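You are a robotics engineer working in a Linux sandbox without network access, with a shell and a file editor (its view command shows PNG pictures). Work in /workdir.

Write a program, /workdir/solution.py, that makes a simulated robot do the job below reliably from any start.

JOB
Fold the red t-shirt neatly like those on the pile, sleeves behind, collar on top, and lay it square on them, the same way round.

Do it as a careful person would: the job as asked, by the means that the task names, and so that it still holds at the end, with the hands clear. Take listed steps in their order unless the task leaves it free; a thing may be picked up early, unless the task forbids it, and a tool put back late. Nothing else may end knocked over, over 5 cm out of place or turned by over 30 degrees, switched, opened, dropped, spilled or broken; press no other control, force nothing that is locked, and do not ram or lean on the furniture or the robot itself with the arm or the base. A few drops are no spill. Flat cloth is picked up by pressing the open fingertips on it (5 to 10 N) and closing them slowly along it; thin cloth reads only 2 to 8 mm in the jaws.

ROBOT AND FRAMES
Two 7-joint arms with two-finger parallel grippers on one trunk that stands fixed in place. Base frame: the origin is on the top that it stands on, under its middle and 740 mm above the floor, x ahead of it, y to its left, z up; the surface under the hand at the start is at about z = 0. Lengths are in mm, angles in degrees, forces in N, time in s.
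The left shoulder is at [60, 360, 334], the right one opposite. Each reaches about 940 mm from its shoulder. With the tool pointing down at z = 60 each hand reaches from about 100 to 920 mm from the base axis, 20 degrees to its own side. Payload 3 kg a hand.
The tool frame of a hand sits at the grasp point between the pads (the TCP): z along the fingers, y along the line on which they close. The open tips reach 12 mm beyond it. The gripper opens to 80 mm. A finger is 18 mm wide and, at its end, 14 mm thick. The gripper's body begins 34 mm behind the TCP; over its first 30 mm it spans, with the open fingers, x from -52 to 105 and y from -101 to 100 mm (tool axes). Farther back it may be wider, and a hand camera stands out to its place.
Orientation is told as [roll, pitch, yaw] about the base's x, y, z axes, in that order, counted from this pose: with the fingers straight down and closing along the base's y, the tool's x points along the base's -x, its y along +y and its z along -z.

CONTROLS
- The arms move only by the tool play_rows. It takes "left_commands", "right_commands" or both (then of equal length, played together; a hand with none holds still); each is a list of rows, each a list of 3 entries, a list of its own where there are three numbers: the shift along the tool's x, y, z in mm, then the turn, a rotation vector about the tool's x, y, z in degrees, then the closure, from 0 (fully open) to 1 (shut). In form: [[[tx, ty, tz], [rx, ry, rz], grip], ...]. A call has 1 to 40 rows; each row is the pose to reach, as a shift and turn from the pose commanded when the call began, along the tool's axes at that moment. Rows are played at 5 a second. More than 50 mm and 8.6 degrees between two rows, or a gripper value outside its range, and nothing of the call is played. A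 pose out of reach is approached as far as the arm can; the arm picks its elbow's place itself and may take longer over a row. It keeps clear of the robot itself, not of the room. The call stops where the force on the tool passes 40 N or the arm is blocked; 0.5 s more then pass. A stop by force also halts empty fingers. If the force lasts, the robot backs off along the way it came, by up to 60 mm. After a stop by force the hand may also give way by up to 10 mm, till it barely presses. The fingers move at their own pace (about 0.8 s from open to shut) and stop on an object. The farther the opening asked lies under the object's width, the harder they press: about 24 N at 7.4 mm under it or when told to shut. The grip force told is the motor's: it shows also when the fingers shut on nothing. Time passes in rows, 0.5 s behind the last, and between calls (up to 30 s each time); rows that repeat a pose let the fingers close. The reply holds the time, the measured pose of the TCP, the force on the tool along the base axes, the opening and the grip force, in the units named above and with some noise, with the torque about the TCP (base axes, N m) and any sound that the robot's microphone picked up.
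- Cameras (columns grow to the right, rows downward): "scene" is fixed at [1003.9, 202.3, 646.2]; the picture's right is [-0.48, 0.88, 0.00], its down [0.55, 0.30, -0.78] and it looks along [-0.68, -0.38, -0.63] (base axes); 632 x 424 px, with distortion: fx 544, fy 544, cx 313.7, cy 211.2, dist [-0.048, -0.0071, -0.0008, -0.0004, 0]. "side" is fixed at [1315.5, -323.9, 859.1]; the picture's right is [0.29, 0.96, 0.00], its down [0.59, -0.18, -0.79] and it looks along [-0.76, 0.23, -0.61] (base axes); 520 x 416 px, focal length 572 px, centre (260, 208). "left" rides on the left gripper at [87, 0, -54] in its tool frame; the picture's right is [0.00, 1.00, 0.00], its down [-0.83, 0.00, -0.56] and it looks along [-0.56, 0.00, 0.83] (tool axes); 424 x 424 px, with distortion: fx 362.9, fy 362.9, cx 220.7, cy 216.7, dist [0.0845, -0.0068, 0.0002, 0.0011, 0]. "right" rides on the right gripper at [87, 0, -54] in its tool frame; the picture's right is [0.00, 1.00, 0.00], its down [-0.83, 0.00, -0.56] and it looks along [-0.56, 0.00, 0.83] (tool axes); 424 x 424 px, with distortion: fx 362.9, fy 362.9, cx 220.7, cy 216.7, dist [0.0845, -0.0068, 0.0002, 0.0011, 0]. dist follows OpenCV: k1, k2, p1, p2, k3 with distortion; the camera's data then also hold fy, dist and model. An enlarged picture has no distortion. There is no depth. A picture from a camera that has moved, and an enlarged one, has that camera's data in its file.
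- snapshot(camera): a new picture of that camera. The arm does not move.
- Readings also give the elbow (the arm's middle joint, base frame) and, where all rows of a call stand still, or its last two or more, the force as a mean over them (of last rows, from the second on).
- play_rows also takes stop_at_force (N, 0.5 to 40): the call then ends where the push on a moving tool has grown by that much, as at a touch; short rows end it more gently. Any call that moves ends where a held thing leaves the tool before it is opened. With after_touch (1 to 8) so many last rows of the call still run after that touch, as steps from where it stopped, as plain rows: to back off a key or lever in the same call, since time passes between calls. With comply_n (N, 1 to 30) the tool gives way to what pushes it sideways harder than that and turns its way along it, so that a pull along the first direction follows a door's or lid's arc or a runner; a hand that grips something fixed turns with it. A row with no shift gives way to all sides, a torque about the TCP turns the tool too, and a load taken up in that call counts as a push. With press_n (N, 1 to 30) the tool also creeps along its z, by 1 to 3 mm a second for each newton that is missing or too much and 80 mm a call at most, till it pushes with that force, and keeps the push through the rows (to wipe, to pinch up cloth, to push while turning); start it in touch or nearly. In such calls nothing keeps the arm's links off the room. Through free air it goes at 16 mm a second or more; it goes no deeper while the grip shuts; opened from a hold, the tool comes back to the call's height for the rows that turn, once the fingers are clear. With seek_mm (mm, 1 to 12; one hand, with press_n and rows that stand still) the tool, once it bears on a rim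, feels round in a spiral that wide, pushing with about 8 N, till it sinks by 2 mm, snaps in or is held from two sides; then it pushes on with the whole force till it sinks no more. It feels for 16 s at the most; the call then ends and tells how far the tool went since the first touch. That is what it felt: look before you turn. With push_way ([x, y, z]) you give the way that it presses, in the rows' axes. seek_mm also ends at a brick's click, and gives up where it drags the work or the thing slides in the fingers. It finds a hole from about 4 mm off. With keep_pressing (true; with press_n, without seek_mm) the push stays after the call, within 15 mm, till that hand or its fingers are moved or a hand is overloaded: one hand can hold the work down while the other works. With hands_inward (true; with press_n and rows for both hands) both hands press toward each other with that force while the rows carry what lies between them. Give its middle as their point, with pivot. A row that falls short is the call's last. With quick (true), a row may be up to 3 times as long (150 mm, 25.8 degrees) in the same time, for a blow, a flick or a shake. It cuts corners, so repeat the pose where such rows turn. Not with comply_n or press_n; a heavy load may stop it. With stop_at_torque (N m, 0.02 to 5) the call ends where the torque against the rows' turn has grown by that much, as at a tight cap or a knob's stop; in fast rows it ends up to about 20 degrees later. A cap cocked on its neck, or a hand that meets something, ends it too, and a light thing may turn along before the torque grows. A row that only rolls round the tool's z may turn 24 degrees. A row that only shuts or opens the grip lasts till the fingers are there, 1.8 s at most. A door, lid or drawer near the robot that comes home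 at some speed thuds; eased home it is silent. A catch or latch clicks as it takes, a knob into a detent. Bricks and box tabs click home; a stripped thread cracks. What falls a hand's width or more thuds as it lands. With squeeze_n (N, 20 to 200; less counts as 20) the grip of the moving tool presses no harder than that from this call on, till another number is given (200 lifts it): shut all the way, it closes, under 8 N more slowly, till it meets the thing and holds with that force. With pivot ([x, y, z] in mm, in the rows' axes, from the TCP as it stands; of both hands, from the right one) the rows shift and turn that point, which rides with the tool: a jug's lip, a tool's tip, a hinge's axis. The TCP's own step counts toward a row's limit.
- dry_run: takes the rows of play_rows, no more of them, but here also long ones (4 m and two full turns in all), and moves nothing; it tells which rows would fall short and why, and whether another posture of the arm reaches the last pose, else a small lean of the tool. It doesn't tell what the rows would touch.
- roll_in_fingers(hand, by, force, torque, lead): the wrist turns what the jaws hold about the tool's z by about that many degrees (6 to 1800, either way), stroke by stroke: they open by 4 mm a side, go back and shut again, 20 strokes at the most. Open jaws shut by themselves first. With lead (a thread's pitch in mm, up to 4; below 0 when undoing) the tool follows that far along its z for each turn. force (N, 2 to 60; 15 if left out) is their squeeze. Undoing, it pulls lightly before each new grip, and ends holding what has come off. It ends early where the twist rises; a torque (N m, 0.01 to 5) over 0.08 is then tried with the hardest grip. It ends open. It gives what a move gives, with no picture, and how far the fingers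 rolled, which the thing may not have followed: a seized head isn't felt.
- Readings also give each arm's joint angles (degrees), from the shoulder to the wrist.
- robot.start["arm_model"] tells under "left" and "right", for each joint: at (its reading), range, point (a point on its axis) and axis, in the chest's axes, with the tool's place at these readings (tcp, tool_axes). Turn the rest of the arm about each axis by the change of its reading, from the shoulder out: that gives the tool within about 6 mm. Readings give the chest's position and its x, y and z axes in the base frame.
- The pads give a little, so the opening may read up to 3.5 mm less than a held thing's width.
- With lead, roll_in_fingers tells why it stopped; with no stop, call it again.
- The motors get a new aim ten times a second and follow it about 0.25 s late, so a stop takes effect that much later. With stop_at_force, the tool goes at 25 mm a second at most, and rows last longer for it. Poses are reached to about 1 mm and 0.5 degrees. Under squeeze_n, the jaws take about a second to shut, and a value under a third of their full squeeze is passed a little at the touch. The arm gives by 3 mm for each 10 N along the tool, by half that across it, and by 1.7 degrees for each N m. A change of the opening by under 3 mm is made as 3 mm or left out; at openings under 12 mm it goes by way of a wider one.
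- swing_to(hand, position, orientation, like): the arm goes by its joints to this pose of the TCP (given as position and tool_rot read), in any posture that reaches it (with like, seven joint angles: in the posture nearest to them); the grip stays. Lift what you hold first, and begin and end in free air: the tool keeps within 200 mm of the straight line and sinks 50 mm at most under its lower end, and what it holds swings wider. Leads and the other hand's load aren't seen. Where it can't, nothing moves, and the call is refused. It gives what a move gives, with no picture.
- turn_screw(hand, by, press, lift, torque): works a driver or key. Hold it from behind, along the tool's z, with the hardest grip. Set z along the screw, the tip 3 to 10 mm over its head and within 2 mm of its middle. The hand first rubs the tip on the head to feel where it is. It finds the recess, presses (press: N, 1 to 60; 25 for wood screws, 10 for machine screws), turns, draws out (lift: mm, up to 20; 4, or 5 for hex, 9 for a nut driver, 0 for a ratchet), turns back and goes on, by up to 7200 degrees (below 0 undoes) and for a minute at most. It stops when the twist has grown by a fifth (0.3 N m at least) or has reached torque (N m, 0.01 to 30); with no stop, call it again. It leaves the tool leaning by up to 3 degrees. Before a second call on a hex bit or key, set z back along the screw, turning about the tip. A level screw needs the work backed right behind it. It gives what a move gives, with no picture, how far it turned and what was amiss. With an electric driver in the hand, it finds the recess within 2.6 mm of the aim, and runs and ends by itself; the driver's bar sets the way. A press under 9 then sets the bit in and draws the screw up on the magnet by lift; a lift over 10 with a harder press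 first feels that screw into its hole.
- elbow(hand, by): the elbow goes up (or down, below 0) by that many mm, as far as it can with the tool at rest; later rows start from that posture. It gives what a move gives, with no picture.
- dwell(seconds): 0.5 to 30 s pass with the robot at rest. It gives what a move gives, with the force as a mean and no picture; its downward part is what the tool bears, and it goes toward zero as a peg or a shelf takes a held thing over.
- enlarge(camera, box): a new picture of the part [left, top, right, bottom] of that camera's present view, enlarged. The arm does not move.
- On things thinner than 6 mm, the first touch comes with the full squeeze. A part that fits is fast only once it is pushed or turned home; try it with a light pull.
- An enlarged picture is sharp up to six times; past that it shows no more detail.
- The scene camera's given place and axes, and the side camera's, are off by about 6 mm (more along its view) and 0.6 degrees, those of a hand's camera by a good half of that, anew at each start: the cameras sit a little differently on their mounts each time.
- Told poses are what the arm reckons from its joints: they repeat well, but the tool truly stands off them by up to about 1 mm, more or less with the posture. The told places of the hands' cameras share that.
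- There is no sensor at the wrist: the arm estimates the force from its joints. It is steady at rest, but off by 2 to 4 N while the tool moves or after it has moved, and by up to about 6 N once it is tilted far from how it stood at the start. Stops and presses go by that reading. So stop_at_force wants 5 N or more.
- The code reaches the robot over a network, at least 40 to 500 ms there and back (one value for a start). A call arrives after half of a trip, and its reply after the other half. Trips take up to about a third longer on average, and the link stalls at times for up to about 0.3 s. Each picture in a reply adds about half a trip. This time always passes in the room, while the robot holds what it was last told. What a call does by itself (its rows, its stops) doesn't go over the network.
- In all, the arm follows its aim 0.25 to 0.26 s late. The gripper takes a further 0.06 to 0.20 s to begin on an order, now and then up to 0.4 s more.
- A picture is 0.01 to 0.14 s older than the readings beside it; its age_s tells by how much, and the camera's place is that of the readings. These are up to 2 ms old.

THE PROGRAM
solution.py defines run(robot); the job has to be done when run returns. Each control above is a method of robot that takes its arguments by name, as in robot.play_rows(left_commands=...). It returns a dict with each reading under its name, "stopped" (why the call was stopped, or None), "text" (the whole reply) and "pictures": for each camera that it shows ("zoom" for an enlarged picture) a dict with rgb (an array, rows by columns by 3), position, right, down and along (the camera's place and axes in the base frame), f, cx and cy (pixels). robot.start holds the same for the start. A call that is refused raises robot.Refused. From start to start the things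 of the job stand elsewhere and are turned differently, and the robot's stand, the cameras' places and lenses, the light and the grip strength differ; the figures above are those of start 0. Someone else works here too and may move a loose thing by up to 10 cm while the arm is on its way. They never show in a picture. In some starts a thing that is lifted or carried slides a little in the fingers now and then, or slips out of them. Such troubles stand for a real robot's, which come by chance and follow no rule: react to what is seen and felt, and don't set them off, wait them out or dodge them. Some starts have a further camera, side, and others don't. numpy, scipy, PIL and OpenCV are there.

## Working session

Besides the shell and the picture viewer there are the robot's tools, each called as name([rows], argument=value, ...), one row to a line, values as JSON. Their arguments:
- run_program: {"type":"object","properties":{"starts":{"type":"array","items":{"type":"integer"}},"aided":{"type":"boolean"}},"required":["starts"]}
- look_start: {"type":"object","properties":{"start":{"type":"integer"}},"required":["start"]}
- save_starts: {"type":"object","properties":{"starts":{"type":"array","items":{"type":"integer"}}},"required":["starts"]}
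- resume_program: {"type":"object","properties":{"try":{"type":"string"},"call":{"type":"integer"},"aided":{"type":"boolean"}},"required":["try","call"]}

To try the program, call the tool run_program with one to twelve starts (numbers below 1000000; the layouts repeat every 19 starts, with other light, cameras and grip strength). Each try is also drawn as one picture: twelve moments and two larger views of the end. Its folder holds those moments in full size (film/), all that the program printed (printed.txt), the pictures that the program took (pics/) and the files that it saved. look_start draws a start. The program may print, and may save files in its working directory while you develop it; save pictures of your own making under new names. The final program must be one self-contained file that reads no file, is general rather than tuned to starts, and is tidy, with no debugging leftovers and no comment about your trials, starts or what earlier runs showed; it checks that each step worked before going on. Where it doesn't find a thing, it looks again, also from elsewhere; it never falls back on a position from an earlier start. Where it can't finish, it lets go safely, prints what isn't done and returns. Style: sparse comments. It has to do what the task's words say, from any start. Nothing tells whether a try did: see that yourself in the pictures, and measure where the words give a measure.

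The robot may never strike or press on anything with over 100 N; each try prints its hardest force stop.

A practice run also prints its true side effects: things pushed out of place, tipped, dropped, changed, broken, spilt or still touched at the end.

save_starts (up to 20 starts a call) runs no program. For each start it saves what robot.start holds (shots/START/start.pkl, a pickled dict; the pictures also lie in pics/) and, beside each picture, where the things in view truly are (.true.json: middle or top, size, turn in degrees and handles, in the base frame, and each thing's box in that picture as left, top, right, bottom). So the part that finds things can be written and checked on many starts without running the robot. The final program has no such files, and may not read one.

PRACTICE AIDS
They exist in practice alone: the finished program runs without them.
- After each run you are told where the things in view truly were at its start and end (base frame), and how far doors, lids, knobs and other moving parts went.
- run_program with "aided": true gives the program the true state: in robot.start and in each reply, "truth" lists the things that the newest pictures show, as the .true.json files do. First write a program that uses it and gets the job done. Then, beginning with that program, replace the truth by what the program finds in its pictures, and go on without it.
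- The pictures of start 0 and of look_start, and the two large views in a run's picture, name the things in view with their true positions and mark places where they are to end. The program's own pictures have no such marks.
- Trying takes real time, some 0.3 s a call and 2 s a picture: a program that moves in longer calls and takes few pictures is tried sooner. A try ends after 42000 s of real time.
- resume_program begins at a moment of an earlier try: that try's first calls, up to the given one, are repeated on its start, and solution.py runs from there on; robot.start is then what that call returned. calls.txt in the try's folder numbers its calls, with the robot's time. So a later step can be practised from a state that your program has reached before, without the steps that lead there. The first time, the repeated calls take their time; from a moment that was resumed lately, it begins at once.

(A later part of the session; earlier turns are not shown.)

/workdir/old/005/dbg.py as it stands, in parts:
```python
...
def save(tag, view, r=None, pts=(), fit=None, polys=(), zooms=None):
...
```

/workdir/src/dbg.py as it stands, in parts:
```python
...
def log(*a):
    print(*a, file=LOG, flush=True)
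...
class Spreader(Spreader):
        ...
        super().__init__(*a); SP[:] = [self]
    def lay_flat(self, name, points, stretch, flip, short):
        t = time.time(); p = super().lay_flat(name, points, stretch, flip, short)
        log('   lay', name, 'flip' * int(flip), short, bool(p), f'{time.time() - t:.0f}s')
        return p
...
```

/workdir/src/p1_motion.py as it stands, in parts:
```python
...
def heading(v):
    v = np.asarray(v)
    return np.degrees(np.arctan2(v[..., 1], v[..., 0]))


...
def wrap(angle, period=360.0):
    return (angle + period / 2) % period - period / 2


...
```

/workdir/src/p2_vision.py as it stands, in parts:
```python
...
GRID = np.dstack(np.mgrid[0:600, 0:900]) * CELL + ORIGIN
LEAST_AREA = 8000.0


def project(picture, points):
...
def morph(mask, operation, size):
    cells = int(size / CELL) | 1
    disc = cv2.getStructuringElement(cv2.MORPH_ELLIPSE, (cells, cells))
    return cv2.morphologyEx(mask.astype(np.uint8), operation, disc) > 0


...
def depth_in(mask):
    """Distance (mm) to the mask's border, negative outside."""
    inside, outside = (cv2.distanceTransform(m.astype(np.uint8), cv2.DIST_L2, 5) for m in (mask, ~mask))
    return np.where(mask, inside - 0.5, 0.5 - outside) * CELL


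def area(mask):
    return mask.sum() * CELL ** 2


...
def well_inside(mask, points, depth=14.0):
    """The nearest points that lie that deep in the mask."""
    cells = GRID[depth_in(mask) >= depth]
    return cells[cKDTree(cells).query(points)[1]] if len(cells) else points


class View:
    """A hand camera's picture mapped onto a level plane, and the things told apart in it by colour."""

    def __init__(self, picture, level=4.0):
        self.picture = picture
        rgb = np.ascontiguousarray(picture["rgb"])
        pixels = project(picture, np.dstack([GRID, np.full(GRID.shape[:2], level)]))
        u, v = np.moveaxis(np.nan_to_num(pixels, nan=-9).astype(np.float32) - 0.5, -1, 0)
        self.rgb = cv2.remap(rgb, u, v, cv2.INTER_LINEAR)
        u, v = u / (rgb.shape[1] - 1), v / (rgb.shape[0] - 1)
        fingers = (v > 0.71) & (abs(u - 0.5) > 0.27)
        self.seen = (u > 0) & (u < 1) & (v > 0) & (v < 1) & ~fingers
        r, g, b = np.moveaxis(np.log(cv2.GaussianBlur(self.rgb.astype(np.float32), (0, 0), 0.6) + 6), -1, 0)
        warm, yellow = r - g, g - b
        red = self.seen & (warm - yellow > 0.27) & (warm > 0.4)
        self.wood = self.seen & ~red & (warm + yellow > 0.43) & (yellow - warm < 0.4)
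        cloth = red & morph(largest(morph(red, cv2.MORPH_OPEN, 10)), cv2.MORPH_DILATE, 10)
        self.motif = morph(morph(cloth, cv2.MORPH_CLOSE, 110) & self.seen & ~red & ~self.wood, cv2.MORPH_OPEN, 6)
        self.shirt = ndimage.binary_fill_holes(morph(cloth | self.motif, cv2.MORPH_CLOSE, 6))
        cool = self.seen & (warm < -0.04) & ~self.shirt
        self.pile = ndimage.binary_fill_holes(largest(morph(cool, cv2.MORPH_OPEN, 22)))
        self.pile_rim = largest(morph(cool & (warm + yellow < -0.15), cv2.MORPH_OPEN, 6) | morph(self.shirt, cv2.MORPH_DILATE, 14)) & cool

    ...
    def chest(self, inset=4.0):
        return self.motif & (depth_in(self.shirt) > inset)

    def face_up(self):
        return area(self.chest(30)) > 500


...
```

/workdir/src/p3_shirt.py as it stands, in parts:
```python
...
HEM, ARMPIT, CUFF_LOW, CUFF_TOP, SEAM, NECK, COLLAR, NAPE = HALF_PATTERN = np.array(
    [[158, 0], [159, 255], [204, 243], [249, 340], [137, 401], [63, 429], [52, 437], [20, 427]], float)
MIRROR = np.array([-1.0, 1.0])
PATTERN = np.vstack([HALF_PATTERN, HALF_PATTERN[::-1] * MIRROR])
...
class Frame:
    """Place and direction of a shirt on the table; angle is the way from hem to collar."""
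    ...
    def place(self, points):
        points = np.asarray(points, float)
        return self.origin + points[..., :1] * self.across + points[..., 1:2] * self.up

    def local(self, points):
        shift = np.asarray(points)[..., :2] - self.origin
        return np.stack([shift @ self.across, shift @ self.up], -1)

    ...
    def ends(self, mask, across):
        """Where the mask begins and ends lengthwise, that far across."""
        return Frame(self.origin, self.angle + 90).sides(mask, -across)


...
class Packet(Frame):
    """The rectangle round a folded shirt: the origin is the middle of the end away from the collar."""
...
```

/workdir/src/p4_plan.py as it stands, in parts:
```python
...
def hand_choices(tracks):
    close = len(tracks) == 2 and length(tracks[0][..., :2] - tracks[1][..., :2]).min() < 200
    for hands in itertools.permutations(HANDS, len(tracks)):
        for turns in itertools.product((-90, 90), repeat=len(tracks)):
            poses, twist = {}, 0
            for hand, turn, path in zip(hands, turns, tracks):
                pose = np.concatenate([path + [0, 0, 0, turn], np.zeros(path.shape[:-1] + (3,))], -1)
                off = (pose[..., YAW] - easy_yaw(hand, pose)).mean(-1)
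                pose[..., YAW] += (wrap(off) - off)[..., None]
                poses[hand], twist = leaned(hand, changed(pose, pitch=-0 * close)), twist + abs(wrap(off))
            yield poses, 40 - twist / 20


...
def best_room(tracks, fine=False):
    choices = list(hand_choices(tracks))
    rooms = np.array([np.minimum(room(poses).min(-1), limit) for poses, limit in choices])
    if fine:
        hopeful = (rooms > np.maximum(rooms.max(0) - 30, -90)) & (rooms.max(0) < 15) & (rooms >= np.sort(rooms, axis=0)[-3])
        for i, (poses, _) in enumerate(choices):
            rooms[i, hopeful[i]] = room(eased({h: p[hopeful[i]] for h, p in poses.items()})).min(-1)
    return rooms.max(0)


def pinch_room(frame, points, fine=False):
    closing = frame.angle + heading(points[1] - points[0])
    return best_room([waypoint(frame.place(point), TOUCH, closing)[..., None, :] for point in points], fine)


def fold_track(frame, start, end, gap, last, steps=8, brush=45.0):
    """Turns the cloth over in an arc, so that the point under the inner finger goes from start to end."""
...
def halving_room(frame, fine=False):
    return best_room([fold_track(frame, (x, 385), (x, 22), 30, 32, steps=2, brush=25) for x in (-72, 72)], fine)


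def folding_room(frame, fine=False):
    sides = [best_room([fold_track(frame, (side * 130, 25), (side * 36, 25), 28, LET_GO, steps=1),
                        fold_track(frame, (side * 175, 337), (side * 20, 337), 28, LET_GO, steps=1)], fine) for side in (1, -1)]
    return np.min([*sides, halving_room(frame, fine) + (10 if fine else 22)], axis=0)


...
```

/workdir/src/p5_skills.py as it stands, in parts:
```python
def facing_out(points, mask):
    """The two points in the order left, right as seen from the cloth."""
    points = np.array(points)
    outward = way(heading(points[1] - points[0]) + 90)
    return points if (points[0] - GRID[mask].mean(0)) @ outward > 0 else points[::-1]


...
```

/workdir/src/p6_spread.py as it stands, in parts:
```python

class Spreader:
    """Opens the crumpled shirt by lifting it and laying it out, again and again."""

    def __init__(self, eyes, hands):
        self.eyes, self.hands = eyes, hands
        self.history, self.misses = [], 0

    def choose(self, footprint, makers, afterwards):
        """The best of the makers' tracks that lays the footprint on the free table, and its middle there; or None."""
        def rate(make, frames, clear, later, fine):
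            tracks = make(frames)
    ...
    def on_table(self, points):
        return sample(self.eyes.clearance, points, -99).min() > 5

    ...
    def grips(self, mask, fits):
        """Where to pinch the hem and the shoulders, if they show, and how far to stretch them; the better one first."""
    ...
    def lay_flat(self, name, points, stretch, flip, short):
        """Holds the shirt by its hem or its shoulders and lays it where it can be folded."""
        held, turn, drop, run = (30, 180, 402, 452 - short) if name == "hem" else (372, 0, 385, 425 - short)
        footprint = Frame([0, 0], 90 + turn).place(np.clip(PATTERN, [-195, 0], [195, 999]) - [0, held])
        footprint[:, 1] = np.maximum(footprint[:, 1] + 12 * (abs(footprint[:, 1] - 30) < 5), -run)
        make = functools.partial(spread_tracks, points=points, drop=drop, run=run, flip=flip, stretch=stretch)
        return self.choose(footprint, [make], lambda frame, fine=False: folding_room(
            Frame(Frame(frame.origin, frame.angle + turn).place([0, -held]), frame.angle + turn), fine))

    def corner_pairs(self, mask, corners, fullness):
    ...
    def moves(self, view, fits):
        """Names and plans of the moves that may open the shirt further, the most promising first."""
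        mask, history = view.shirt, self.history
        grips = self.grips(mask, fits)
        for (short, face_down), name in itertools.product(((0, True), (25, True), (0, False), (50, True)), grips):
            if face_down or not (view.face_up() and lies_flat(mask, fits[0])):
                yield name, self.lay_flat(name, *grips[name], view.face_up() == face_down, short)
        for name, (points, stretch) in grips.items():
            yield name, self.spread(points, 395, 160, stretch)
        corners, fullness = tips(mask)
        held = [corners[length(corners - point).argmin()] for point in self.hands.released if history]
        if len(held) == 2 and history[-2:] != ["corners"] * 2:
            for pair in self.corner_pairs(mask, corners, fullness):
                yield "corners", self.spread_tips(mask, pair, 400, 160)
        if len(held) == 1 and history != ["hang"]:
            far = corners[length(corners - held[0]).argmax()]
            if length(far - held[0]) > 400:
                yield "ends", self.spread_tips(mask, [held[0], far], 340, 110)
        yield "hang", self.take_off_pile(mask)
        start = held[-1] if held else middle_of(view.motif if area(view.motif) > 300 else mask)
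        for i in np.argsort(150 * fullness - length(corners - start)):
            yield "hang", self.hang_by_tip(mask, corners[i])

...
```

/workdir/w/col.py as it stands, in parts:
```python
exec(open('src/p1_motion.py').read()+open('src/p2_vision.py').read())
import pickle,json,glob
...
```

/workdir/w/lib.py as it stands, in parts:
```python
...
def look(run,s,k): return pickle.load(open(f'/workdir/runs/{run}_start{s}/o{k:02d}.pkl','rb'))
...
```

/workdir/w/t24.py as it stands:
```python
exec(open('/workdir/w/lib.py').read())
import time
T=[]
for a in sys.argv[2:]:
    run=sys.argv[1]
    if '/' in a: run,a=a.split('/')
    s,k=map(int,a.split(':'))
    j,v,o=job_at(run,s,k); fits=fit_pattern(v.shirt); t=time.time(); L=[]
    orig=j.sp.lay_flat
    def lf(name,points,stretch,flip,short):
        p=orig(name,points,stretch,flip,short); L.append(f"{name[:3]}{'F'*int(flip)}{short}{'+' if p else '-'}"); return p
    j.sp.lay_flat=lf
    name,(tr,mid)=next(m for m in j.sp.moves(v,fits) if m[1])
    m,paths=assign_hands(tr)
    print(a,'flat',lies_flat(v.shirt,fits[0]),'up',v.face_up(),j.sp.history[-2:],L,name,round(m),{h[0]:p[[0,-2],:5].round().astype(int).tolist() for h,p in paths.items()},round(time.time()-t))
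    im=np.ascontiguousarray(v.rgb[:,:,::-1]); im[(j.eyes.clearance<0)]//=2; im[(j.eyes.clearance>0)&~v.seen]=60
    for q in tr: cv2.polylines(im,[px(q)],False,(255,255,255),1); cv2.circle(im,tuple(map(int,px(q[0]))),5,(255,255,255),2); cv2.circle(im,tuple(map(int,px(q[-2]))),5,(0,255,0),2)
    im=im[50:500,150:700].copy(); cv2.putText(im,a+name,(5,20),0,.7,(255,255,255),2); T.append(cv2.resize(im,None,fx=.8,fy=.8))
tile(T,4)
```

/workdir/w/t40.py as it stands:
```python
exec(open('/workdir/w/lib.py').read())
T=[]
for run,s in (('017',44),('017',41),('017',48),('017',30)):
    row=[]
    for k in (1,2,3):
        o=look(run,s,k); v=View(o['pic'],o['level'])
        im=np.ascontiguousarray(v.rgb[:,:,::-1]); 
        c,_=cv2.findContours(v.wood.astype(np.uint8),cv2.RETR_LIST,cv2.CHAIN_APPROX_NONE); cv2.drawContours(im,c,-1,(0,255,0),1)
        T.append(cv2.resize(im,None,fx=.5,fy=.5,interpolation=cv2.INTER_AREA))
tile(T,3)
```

View /workdir/w/a.jpg

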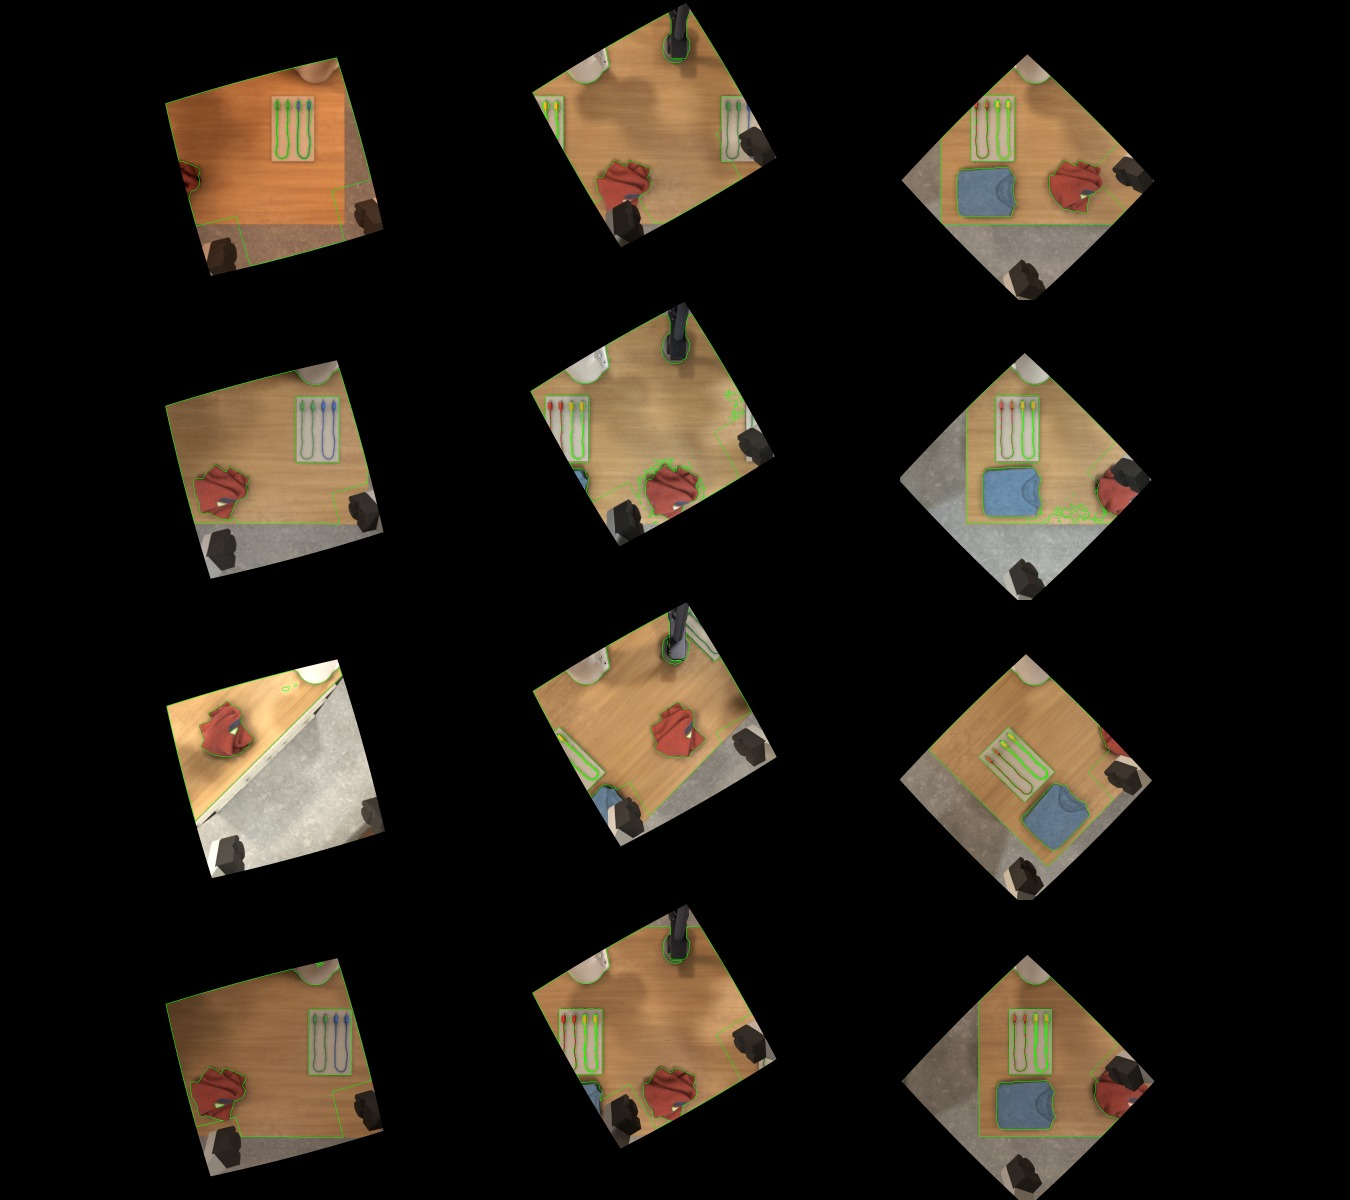

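```bash
cd /workdir && python3 -c "
exec(open('/workdir/w/lib.py').read())
for t in look('017',44,3)['all']: print({k:v for k,v in t.items() if k in('name','centre','size','yaw','top_z','middle','top')})
"; ls runs | sed 's/_start.*//' | uniq -c | tr '\n' ' '; ls shots | wc -l; ls runs/015*/ | head -5
```

```text
{'name': 'small red t-shirt', 'centre': [547.0, -208.0, 22.0], 'top_z': 65.0}
{'name': 'blue lead', 'centre': [345.0, 312.0, 11.0], 'top_z': 15.0}
{'name': 'blue plug', 'centre': [222.0, 333.0, 15.0], 'size': [13.0, 13.0, 52.0], 'yaw': -90.0}
{'name': 'lead board', 'centre': [315.0, 270.0, 4.0], 'size': [170.0, 260.0, 8.0], 'yaw': -90.0}
{'name': 'green lead', 'centre': [345.0, 228.0, 11.0], 'top_z': 15.0}
{'name': 'blue plug', 'centre': [222.0, 291.0, 15.0], 'size': [13.0, 13.0, 52.0], 'yaw': -90.0}
{'name': 'green plug', 'centre': [224.0, 249.0, 15.0], 'size': [13.0, 13.0, 48.0], 'yaw': -90.0}
{'name': 'green plug', 'centre': [224.0, 207.0, 15.0], 'size': [13.0, 13.0, 48.0], 'yaw': -90.0}
      1 002       4 003      12 004      12 005      12 006      12 007      12 008       1 009       1 010       1 011       1 012       1 013       2 014       1 015      12 016      12 017       6 018       1 019       1 020       1 021       1 022       1 023       1 024 19
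calls.txt
d18scene.jpg
d18side.jpg
film
film.png
```

```bash
cd /workdir && cat > w/t41.py <<'EOF'
exec(open('/workdir/w/lib.py').read())
R=[]
for d in sorted(glob.glob('/workdir/runs/01[67]_*')):
    fs=sorted(glob.glob(d+'/o*.pkl')); O=[pickle.load(open(f,'rb')) for f in fs]
    boards={tuple(t['centre']):t for o in O[:5] for t in o['all'] if t['name']=='lead board'}
    for k,o in enumerate(O):
        if k>4 and k%4: continue
        v=View(o['pic'],o['level'])
        r,g,b=np.moveaxis(np.log(cv2.GaussianBlur(v.rgb.astype(np.float32),(0,0),.6)+6),-1,0); w,y=r-g,g-b
        B=np.zeros_like(v.seen)
        for t in boards.values(): B|=(abs(Frame(t['centre'][:2],t['yaw']+90).local(GRID))<[80,125]).all(-1)
        free=np.unpackbits(O[-1]['free'])[:540000].reshape(600,900)>0
        W=v.seen&morph(free,cv2.MORPH_ERODE,60)&~morph(v.shirt|B|v.pile,cv2.MORPH_DILATE,40)&(GRID[...,0]<660)
        f=lambda m:[np.median(w[m]),np.median(y[m])] if m.sum()>800 else [np.nan]*2
        p=lambda m,q:np.percentile((w+y)[m],q) if m.sum()>800 else np.nan
        R.append([int(d.split('start')[1]),k+1,*f(W),*f(B&v.seen&~v.shirt),*f(v.shirt),*f(v.pile),p(W,1),p(B&v.seen&~v.shirt,70)])
R=np.array(R); np.save('/workdir/w/col.npy',R)
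np.set_printoptions(precision=2,suppress=True,linewidth=150)
q=[0,2,10,50,90,98,100]
print('wood w',np.nanpercentile(R[:,2],q),'y',np.nanpercentile(R[:,3],q))
for n,i in (('board',4),('shirt',6),('pile',8)):
    print(n,'w',np.nanpercentile(R[:,i],q),'y',np.nanpercentile(R[:,i+1],q))
    print('  rel w',np.nanpercentile(R[:,i]-R[:,2],q),'y',np.nanpercentile(R[:,i+1]-R[:,3],q))
S=R[:,2]+R[:,3]
print('wood p1 rel',np.nanpercentile(R[:,10]-S,q)); print('board p70 rel',np.nanpercentile(R[:,11]-S,q))
print('wood p1 ratio',np.nanpercentile(R[:,10]/S,q)); print('board p70 ratio',np.nanpercentile(R[:,11]/S,q))
print('wood p1',np.nanpercentile(R[:,10],q)); print('board p70',np.nanpercentile(R[:,11],q))
print('wood w-y',np.nanpercentile(R[:,2]-R[:,3],q),'shirt',np.nanpercentile(R[:,6]-R[:,7],q))
print(R[np.argsort(-np.nan_to_num(S))[:5]]); print(R[np.argsort(np.nan_to_num(S,nan=9))[:5]])
EOF
python3 w/t41.py
```

```text
wood w [0.18 0.2  0.25 0.29 0.35 0.41 0.5 ] y [0.32 0.35 0.37 0.41 0.45 0.5  0.59]
board w [-0.01  0.    0.05  0.09  0.13  0.27  0.27] y [0.07 0.08 0.11 0.13 0.18 0.28 0.28]
  rel w [-0.23 -0.22 -0.22 -0.21 -0.19 -0.19 -0.19] y [-0.31 -0.3  -0.29 -0.28 -0.26 -0.25 -0.25]
shirt w [0.67 0.68 0.75 0.79 0.85 0.91 1.  ] y [0.12 0.13 0.15 0.19 0.24 0.31 0.39]
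  rel w [0.46 0.47 0.48 0.49 0.51 0.52 0.53] y [-0.25 -0.24 -0.24 -0.22 -0.2  -0.19 -0.17]
pile w [-0.27 -0.26 -0.21 -0.16 -0.09 -0.06 -0.06] y [-0.19 -0.18 -0.18 -0.14 -0.09 -0.07 -0.06]
  rel w [-0.49 -0.48 -0.47 -0.46 -0.44 -0.44 -0.43] y [-0.58 -0.57 -0.56 -0.54 -0.53 -0.51 -0.5 ]
wood p1 rel [-0.52 -0.17 -0.15 -0.11 -0.06 -0.05 -0.04]
board p70 rel [-0.53 -0.51 -0.5  -0.48 -0.46 -0.45 -0.44]
wood p1 ratio [0.5  0.73 0.8  0.85 0.91 0.93 0.94]
board p70 ratio [0.12 0.14 0.25 0.31 0.39 0.53 0.54]
wood p1 [0.38 0.44 0.53 0.59 0.7  0.8  0.94]
board p70 [0.07 0.08 0.17 0.22 0.31 0.56 0.56]
wood w-y [-0.18 -0.17 -0.15 -0.11 -0.08 -0.07 -0.06] shirt [0.52 0.53 0.56 0.6  0.63 0.63 0.64]
[[44.    9.    0.5   0.59  0.27  0.28  1.    0.38   nan   nan  0.94  0.56]
 [44.   13.    0.48  0.58  0.27  0.28  0.99  0.35   nan   nan  0.92  0.56]
 [44.   17.    0.48  0.57  0.27  0.28  0.98  0.36   nan   nan  0.59  0.56]
 [44.    1.    0.47  0.56  0.27  0.28  0.99  0.39   nan   nan  0.51  0.56]
 [34.   17.    0.4   0.5    nan   nan  0.88  0.27 -0.06 -0.07  0.82   nan]]
[[41.    4.    0.18  0.32   nan   nan   nan   nan -0.27 -0.18  0.44   nan]
 [41.    3.    0.18  0.33   nan   nan  0.68  0.13 -0.26 -0.18  0.42   nan]
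 [41.   25.    0.19  0.35   nan   nan  0.67  0.13 -0.26 -0.19  0.45   nan]
 [41.    2.    0.19  0.36   nan   nan  0.67  0.12   nan   nan  0.44   nan]
 [41.    5.    0.19  0.36  0.    0.08  0.67  0.12 -0.26 -0.18  0.47  0.08]]
```

```bash
cd /workdir && python3 - <<'EOF'
import re
p='src/p2_vision.py'; s=open(p).read()
s=s.replace('''class View:
''','''def hues(rgb, seen):
    """How much warmer and yellower each place is than the wooden table, which cancels a camera's colour cast."""
    colour = np.log(cv2.GaussianBlur(rgb.astype(np.float32), (0, 0), 0.6) + 6)
    hue = colour[..., :2] - colour[..., 1:]
    brown = hue[seen & (abs(hue @ [1, -1] + 0.11) < 0.14) & (rgb.max(-1) < 250) & (rgb.min(-1) > 20)]
    if len(brown):
        brown = brown[brown.sum(1) > max(np.percentile(brown.sum(1), 93) - 0.3, 0.25)]
    return np.moveaxis(hue - (np.median(brown, axis=0) if len(brown) > 1000 else WOOD_HUE), -1, 0)


class View:
''')
s=s.replace('''        r, g, b = np.moveaxis(np.log(cv2.GaussianBlur(self.rgb.astype(np.float32), (0, 0), 0.6) + 6), -1, 0)
        warm, yellow = r - g, g - b
        red = self.seen & (warm - yellow > 0.27) & (warm > 0.4)
        self.wood = self.seen & ~red & (warm + yellow > 0.43) & (yellow - warm < 0.4)
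''','''        warm, yellow = hues(self.rgb, self.seen)
        red = self.seen & (warm - yellow > 0.39) & (warm > 0.11)
        self.wood = self.seen & ~red & (warm + yellow > -0.28) & (yellow - warm < 0.28)
''').replace('(warm < -0.04)','(warm < -0.33)').replace('(warm + yellow < -0.15)','(warm + yellow < -0.85)').replace('LEAST_AREA = 8000.0\n','LEAST_AREA = 8000.0\nWOOD_HUE = (0.29, 0.41)\n')
open(p,'w').write(s)
EOF
cat > w/t42.py <<'EOF'
exec(open('/workdir/w/lib.py').read())
old={}; exec(''.join(open(f).read() for f in sorted(glob.glob('/workdir/old/017/p[12]*.py'))),old)
R=[]
for d in sorted(glob.glob('/workdir/runs/01[67]_*')):
    fs=sorted(glob.glob(d+'/o*.pkl')); O=[pickle.load(open(f,'rb')) for f in fs]
    boards={tuple(t['centre']):t for o in O[:5] for t in o['all'] if t['name']=='lead board'}
    for k,o in enumerate(O):
        if k>4 and k%5 and o['level']<20: continue
        v=View(o['pic'],o['level']); u=old['View'](o['pic'],o['level'])
        B=np.zeros_like(v.seen)
        for t in boards.values(): B|=(abs(Frame(t['centre'][:2],t['yaw']+90).local(GRID))<[70,115]).all(-1)
        wv,wu=(morph(x.wood,cv2.MORPH_OPEN,14) for x in (v,u))
        R.append([int(d.split('start')[1]),k+1,o['level'],area(wv&B),area(wu&B),area(v.wood)-area(u.wood),area(v.shirt)-area(u.shirt),area(v.pile)-area(u.pile),area(v.chest())-area(u.chest())])
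        if k==3: print(R[-1][0],Packet(v.pile).size.round(),Packet(u.pile).size.round(),end=' | ')
R=np.array(R).astype(int); print()
for c in (3,5,6,7,8): print(c); print(R[np.argsort(-abs(R[:,c]))[:5]])
EOF
python3 w/t42.py; python3 w/t40.py
```

```text
20 [183. 218.] [183. 218.] | 22 [179. 216.] [179. 216.] | 24 [177. 213.] [177. 213.] | 25 [182. 218.] [183. 218.] | 26 [180. 216.] [182. 217.] | 27 [179. 215.] [180. 215.] | 28 [180. 216.] [178. 212.] | 29 [182. 217.] [179. 215.] | 32 [178. 212.] [178. 212.] | 36 [176. 210.] [175. 210.] | 37 [180. 216.] [179. 215.] | 40 [180. 216.] [181. 217.] | 30 [177. 213.] [177. 213.] | 31 [177. 212.] [178. 213.] | 33 [181. 217.] [181. 217.] | 34 [179. 214.] [175. 210.] | 35 [181. 217.] [181. 217.] | 38 [177. 212.] [177. 212.] | 41 [178. 215.] [181. 216.] | 42 [178. 214.] [177. 211.] | 44 [179. 215.] [180. 215.] | 48 [177. 211.] [177. 213.] | 56 [181. 215.] [181. 215.] | 59 [182. 217.] [181. 217.] | 
3
[[   20     1     4     0     0   516   208     0  -116]
 [   20     2     4     0     0 -2300    40    28   -16]
 [   20     3     4     0     0   172     0     4     0]
 [   20     4    34     0     0   620     0   -76     0]
 [   20     5     4     0     0  -580   124    44    48]]
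5
[[     44       1       4       0   25044 -118164     -44       0       0]
 [     44      11       4       0   18664  -78332    -332       0       0]
 [     34       3       4       0       0  -39976     -92    5852      -8]
 [     41      11       4       0       0   34296     344    -340       0]
 [     44      16      12       0   19344  -28328    -176       0    1472]]
6
[[   33     1     4     0     0   976 -6340     0 -1032]
 [   42    22    54     0     0 -2588  -796     0  -204]
 [   28     1     4     0     0 -4696  -656     0   -80]
 [   40    11     4     0     0  3612  -624   -52     0]
 [   37    21     4     0     0 -4684   596     0     0]]
7
[[    34      5      4      0   4104  -9808   -180   6020    284]
 [    34      3      4      0      0 -39976    -92   5852     -8]
 [    34      4     34      0      0 -18868      0   5436      0]
 [    34     15     34      0      0 -20136     -8   4916      0]
 [    34     17     34      0      0 -16252   -100   4696    528]]
8
[[    44     16     12      0  19344 -28328   -176      0   1472]
 [    33      1      4      0      0    976  -6340      0  -1032]
 [    34     20     54      0      0 -18472   -276      0    948]
 [    34     21     54      0      0 -14708   -304      0    804]
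 [    34     22     54      0      0 -15340   -304      0    772]]<string>:307: RuntimeWarning: overflow encountered in multiply
<string>:306: RuntimeWarning: overflow encountered in multiply
```

View /workdir/w/a.jpg

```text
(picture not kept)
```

```bash
cd /workdir && python3 - <<'EOF'
def sub(p,*pairs):
    s=open(p).read()
    for a,b in pairs:
        assert s.count(a)==1,(p,a)
        s=s.replace(a,b)
    open(p,'w').write(s)
open('w/ed.py','w').write('''def sub(p,*pairs):
    p='/workdir/src/'+p; s=open(p).read()
    for a,b in pairs:
        assert s.count(a)==1,(p,a,s.count(a))
        s=s.replace(a,b)
    open(p,'w').write(s)
''')
sub('src/p2_vision.py',("cv2.DIST_L2, 5) for m","cv2.DIST_L2, 5).clip(0, 999) for m"))
sub('src/p4_plan.py',
("        for turns in itertools.product((-90, 90), repeat=len(tracks)):","        for turns in [(90, -90)] if close else itertools.product((-90, 90), repeat=len(tracks)):"),
("pitch=-0 * close","pitch=-4 * close"),
("closing = frame.angle + heading(points[1] - points[0])","closing = frame.angle + heading(points[0] - points[1])"),
('''    return best_room([fold_track(frame, (x, 385), (x, 22), 30, 32, steps=2, brush=25) for x in (-72, 72)], fine)
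''','''    """Side by side, the hands work best towards the robot; away from it, only straight ahead."""
    towards, away = 3 * (40 - abs(wrap(frame.angle + 22))), np.minimum(3 * (16 - abs(wrap(frame.angle + 180))), 4)
    tracks = [fold_track(frame, (x, 385), (x, 22), 30, 32, steps=2, brush=25) for x in (-78, 78)]
    return np.minimum(best_room(tracks, fine), np.maximum(towards, away))
'''))
sub('src/p6_spread.py',
('''        """Holds the shirt by its hem or its shoulders and lays it where it can be folded."""
        held, turn, drop, run = (30, 180, 402, 452 - short) if name == "hem" else (372, 0, 385, 425 - short)
        footprint = Frame([0, 0], 90 + turn).place(np.clip(PATTERN, [-195, 0], [195, 999]) - [0, held])
        footprint[:, 1] = np.maximum(footprint[:, 1] + 12 * (abs(footprint[:, 1] - 30) < 5), -run)
        make = functools.partial(spread_tracks, points=points, drop=drop, run=run, flip=flip, stretch=stretch)
        return self.choose(footprint, [make], lambda frame, fine=False: folding_room(
            Frame(Frame(frame.origin, frame.angle + turn).place([0, -held]), frame.angle + turn), fine))
''','''        """Holds the shirt by an edge and lays it where it can be folded, or where one turn end over end leads there."""
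        held, turn, drop, run = EDGES[name]
        if held[0] and flip:
            held, turn = held * MIRROR, -turn
        footprint = Frame([0, 0], 90 + turn).place(np.clip(PATTERN, [-195, 0], [195, 999]) - held)
        footprint[:, 1] = np.clip(footprint[:, 1] + 12 * (abs(footprint[:, 1] - 30) < 5), short - run, 65)
        make = functools.partial(spread_tracks, points=points, drop=drop, run=run - short, flip=flip, stretch=stretch)

        def afterwards(frame, fine=False):
            hem = Frame(frame.origin, frame.angle + turn).place(np.subtract([0, 0 if face_down else COLLAR[1]], held))
            return folding_room(Frame(hem, frame.angle + turn + 180 * (not face_down)), fine) + 20 * bool(held[0])

        return self.choose(footprint, [make], afterwards)

    def side_grips(self, mask, fit):
        for name in ("left side", "right side") * (fit.score > 0.42):
            across = EDGES[name][0][0]
            low, high = fit.ends(mask, across)
            points = well_inside(mask, fit.place([[across, low + 22], [across, high - 25]]))
            if high - low > 340 and self.on_table(points):
                yield name, facing_out(points, mask)
'''),
("def lay_flat(self, name, points, stretch, flip, short):","def lay_flat(self, name, points, stretch, flip, face_down, short):"),
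('''                yield name, self.lay_flat(name, *grips[name], view.face_up() == face_down, short)
''','''                yield name, self.lay_flat(name, *grips[name], view.face_up() == face_down, face_down, short)
        for short, (name, points) in itertools.product((0, 50), self.side_grips(mask, fits[0])):
            yield name, self.lay_flat(name, points, 0, True, view.face_up(), short)
'''),
('''

class Spreader:''','''

# Edges to lay the shirt by: the point between the hands, the turn from their way to the collar, the drop and the run.
EDGES = {"hem": ([0, 30], 180, 402, 452), "shoulders": ([0, 372], 0, 385, 425),
         "left side": ([-132, 200], -90, 320, 330), "right side": ([132, 200], 90, 320, 330)}


class Spreader:'''))
sub('src/dbg.py',('''    def lay_flat(self, name, points, stretch, flip, short):
        t = time.time(); p = super().lay_flat(name, points, stretch, flip, short)
        log('   lay', name, 'flip' * int(flip), short,''','''    def lay_flat(self, name, points, stretch, flip, down, short):
        t = time.time(); p = super().lay_flat(name, points, stretch, flip, down, short)
        log('   lay', name, 'flip' * int(flip), 'down' if down else 'up', short,'''))
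sub('w/t24.py',('''def lf(name,points,stretch,flip,short):
        p=orig(name,points,stretch,flip,short); L.append(f"{name[:3]}{'F'*int(flip)}{short}''','''def lf(name,points,stretch,flip,down,short):
        p=orig(name,points,stretch,flip,down,short); L.append(f"{name[:1]}{'F'*int(flip)}{'ud'[int(down)]}{short}'''),("'up',v.face_up(),j.sp.history[-2:],L,","'up',v.face_up(),round(wrap(fits[0].angle)),round(fits[0].score,2),' '.join(L),"))
EOF
python3 w/t24.py 017 48:8 48:10 48:12 56:11 56:13 56:19 59:12 59:13 30:10 31:12 34:10 38:11
```

```text
Traceback (most recent call last):
  File "/workdir/w/t24.py", line 13, in <module>
    name,(tr,mid)=next(m for m in j.sp.moves(v,fits) if m[1])
                  ~~~~^^^^^^^^^^^^^^^^^^^^^^^^^^^^^^^^^^^^^^^
  File "/workdir/w/t24.py", line 13, in <genexpr>
    name,(tr,mid)=next(m for m in j.sp.moves(v,fits) if m[1])
                                  ~~~~~~~~~~^^^^^^^^
  File "<string>", line 1055, in moves
  File "/workdir/w/t24.py", line 11, in lf
    p=orig(name,points,stretch,flip,down,short); L.append(f"{name[:1]}{'F'*int(flip)}{'ud'[int(down)]}{short}{'+' if p else '-'}"); return p
  File "<string>", line 1026, in lay_flat
  File "<string>", line 953, in choose
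  File "<string>", line 1024, in afterwards
  File "<string>", line 659, in folding_room
  File "<string>", line 653, in halving_room
  File "<string>", line 628, in best_room
IndexError: index -3 is out of bounds for axis 0 with size 2
```

View /workdir/w/a.jpg

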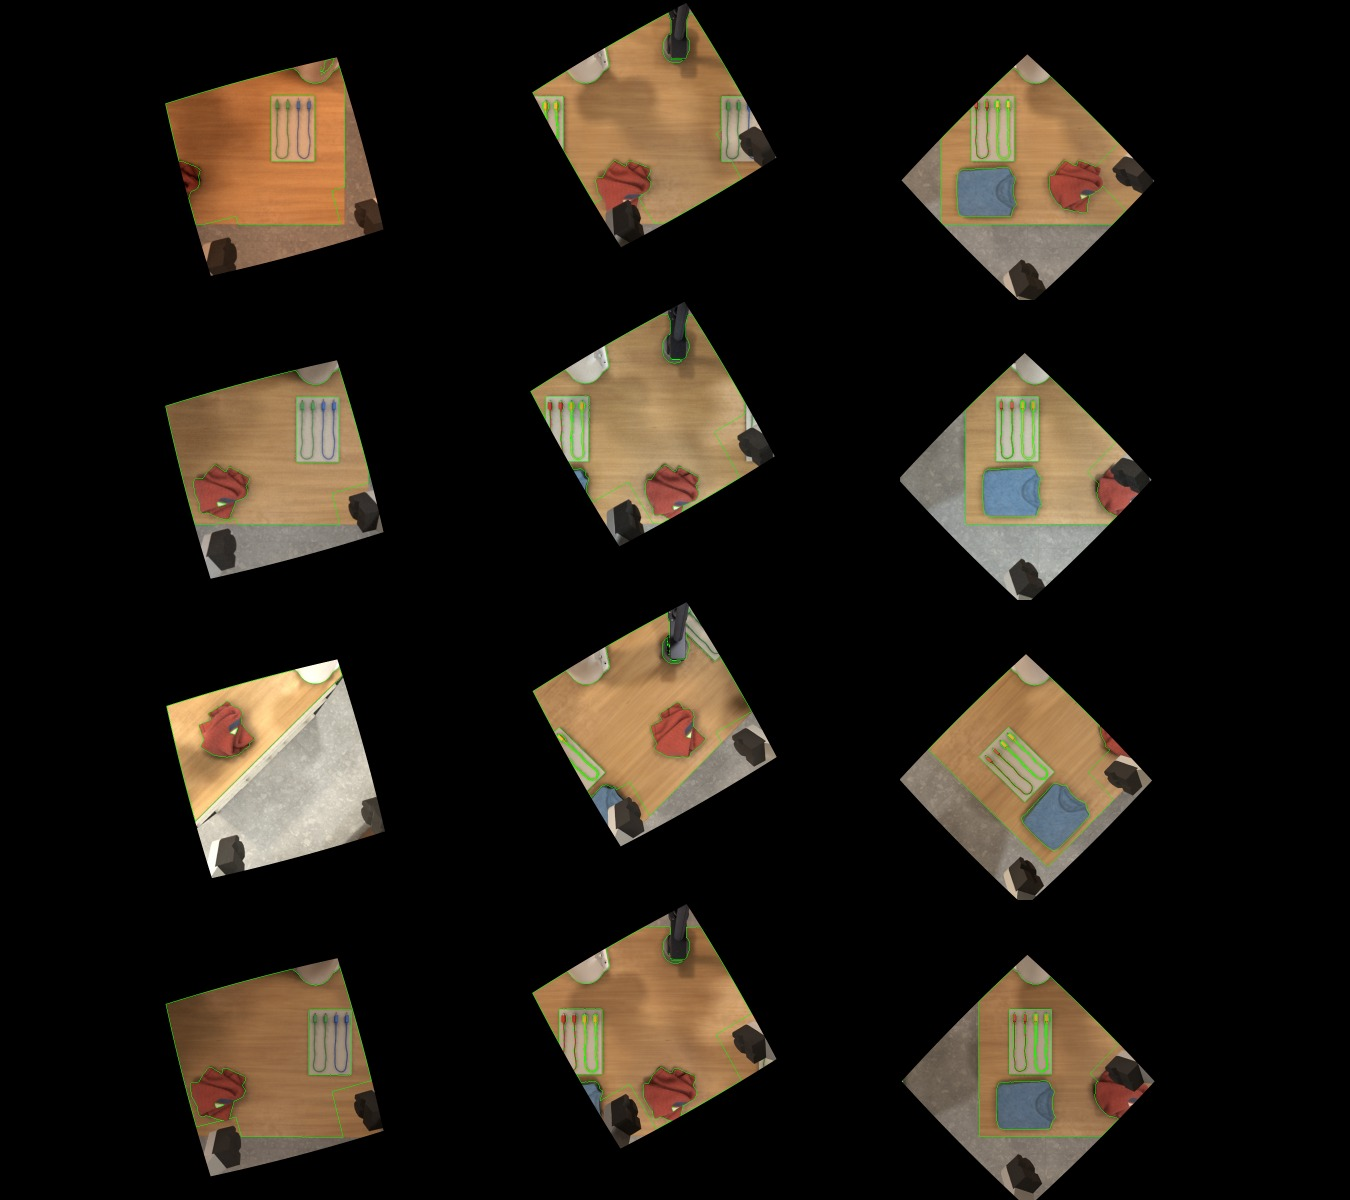

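```bash
cd /workdir && sed -i 's/np.sort(rooms, axis=0)\[-3\])/np.sort(rooms, axis=0)[-3:][0])/' src/p4_plan.py && python3 w/t24.py 017 48:8 48:10 48:12 56:11 56:13 56:19 59:12 59:13 30:10 31:12 34:10 38:11
```

```text
48:8 flat False up True 64 0.38 sFd0+ shoulders 2 {'r': [[222, 12, 14, 154, 4], [366, -283, 21, 213, -8]], 'l': [[468, -106, 14, -206, 0], [559, -90, 21, -135, 0]]} 3Traceback (most recent call last):
  File "/workdir/w/t24.py", line 13, in <module>
    name,(tr,mid)=next(m for m in j.sp.moves(v,fits) if m[1])
                  ~~~~^^^^^^^^^^^^^^^^^^^^^^^^^^^^^^^^^^^^^^^
  File "/workdir/w/t24.py", line 13, in <genexpr>
    name,(tr,mid)=next(m for m in j.sp.moves(v,fits) if m[1])
                                  ~~~~~~~~~~^^^^^^^^
  File "<string>", line 1056, in moves
  File "<string>", line 1029, in side_grips
TypeError: can't multiply sequence by non-int of type 'numpy.bool'
```

```bash
cd /workdir && sed -i 's/"right side") \* (fit.score > 0.42)/"right side") * bool(fit.score > 0.42)/' src/p6_spread.py && python3 w/t24.py 017 48:8 48:10 48:12 56:11 56:13 56:19 59:12 59:13 30:10 31:12 34:10 38:11
```

```text
48:8 flat False up True 64 0.38 sFd0+ shoulders 2 {'r': [[222, 12, 14, 154, 4], [366, -283, 21, 213, -8]], 'l': [[468, -106, 14, -206, 0], [559, -90, 21, -135, 0]]} 3
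48:10 flat False up False 134 0.41 hd0- hd25- hFu0- hd50- hem 9 {'l': [[560, -132, 14, 43, 0], [597, -94, 21, 45, 0]], 'r': [[368, -314, 14, 43, 9], [402, -289, 21, 45, 2]]} 16
48:12 flat True up False 128 0.48 sd0- hd0- sd25- hd25- sFu0- hFu0- sd50- hd50- lFu0+ left side 14 {'r': [[326, -312, 14, -52, 22], [542, -113, 21, -45, 0]], 'l': [[118, -46, 14, -55, 22], [303, 125, 21, -45, 5]]} 28
56:11 flat False up False 60 0.38 hd0+ hem 11 {'r': [[394, -278, 14, 149, -6], [114, -39, 21, 36, 17]], 'l': [[210, -166, 14, -31, -3], [299, 146, 21, -131, 10]]} 3
56:13 flat False up False -47 0.29 sd0- sd25+ shoulders 6 {'l': [[558, -36, 14, 60, 0], [522, -111, 21, 45, 0]], 'r': [[450, -220, 14, 60, 0], [371, -262, 21, 45, 5]]} 6
56:19 flat True up False 130 0.66 sd0- hd0- sd25- hd25- sFu0+ shoulders -5 {'l': [[118, -28, 14, 28, 0], [306, 131, 21, -135, 8]], 'r': [[328, 146, 14, 217, -12], [113, -62, 21, 33, 19]]} 15
59:12 flat False up False 136 0.54 hd0- sd0- hd25- sd25- hFu0- sFu0- hd50- sd50- lFu0+ left side 13 {'r': [[350, -328, 14, -44, 17], [543, -114, 21, -45, 0]], 'l': [[106, -92, 14, -51, 22], [303, 126, 21, -45, 2]]} 22
59:13 flat True up False 128 0.66 sd0- hd0- sd25- hd25- sFu0+ shoulders 0 {'l': [[124, -26, 14, 26, 0], [304, 121, 21, -124, 7]], 'r': [[340, 142, 14, 218, -6], [138, -96, 21, 52, 18]]} 16
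30:10 flat True up False -136 0.55 sd0+ shoulders 17 {'r': [[418, -226, 14, 134, 0], [340, -50, 21, 98, 0]], 'l': [[230, -28, 14, -46, 0], [305, 220, 21, -82, 21]]} 2
31:12 flat True up False -71 0.52 sd0+ shoulders 19 {'l': [[612, -122, 14, 20, 0], [646, -59, 21, 38, 0]], 'r': [[354, -216, 14, 20, 4], [428, -226, 21, 38, 0]]} 3
34:10 flat True up False 120 0.58 sd0+ shoulders 22 {'r': [[184, 22, 14, 30, 0], [257, -131, 21, 82, 12]], 'l': [[420, 156, 14, -150, 0], [292, 138, 21, -98, 8]]} 3
38:11 flat True up False 115 0.4 sd0+ shoulders 25 {'r': [[244, 70, 14, 25, 0], [273, -116, 21, 82, 6]], 'l': [[492, 184, 14, -155, 0], [308, 154, 21, -98, 8]]} 3
```

```bash
cd /workdir && cat > w/t43.py <<'EOF'
import glob,re,ast
R=[]
for d in sorted(glob.glob('/workdir/runs/01[67]_*')+glob.glob('/workdir/runs/0[3-9]*')+glob.glob('/workdir/runs/02[5-9]*')):
    cur=None
    try: L=open(d+'/log.txt')
    except: continue
    for l in L:
        if l.startswith('== look'): cur=None; k=l.split()[2]
        elif l.startswith('>> carry'):
            p=ast.literal_eval(l[l.index('{'):]); w=l[:l.index('{')].split()
            if len(p)==2 and 'halve' not in l:
                cur=[d[-11:]+':'+k,w[2],int(w[-1]),min(p['l'][i][1]-p['r'][i][1] for i in (0,1)),0]; R.append(cur)
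        elif cur and '!![' in l and 'out of reach' in l: cur[-1]+=1
for r in sorted(R,key=lambda r:r[3])[:14]: print(r)
print([r for r in R if r[-1]])
for lo,hi in ((-99,0),(0,5),(5,10),(10,15),(15,99)): S=[r for r in R if lo<=r[2]<hi]; print(lo,len(S),sum(r[-1]>0 for r in S))
EOF
python3 w/t43.py
```

```text
['016_start32:7', 'ends', 18, -262, 0]
['016_start25:24', 'ends', 20, -152, 0]
['016_start25:25', 'ends', 21, -146, 0]
['017_start33:20', 'fold_sides', 27, -129, 0]
['016_start26:7', 'ends', 26, -120, 0]
['017_start38:23', 'fold_sides', 18, -119, 0]
['016_start26:8', 'ends', 28, -112, 0]
['017_start33:11', 'fold_sides', 33, -103, 0]
['017_start35:15', 'fold_sides', 26, -103, 0]
['017_start41:19', 'fold_sides', 15, -57, 0]
['017_start41:20', 'fold_sides', 18, -41, 0]
['016_start28:7', 'corners', 19, -30, 0]
['017_start33:19', 'fold_sides', 32, -27, 0]
['016_start22:11', 'fold_sides', 31, -9, 0]
[['016_start29:24', 'corners', 4, 260, 1], ['016_start37:7', 'ends', 11, 298, 2], ['017_start38:22', 'fold_sides', 32, 53, 3], ['017_start56:11', 'hem', 11, 112, 1], ['017_start56:13', 'shoulders', 1, 136, 1], ['017_start56:15', 'corners', -1, 239, 3]]
-99 4 1
0 8 2
5 7 0
10 12 2
15 161 1
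```

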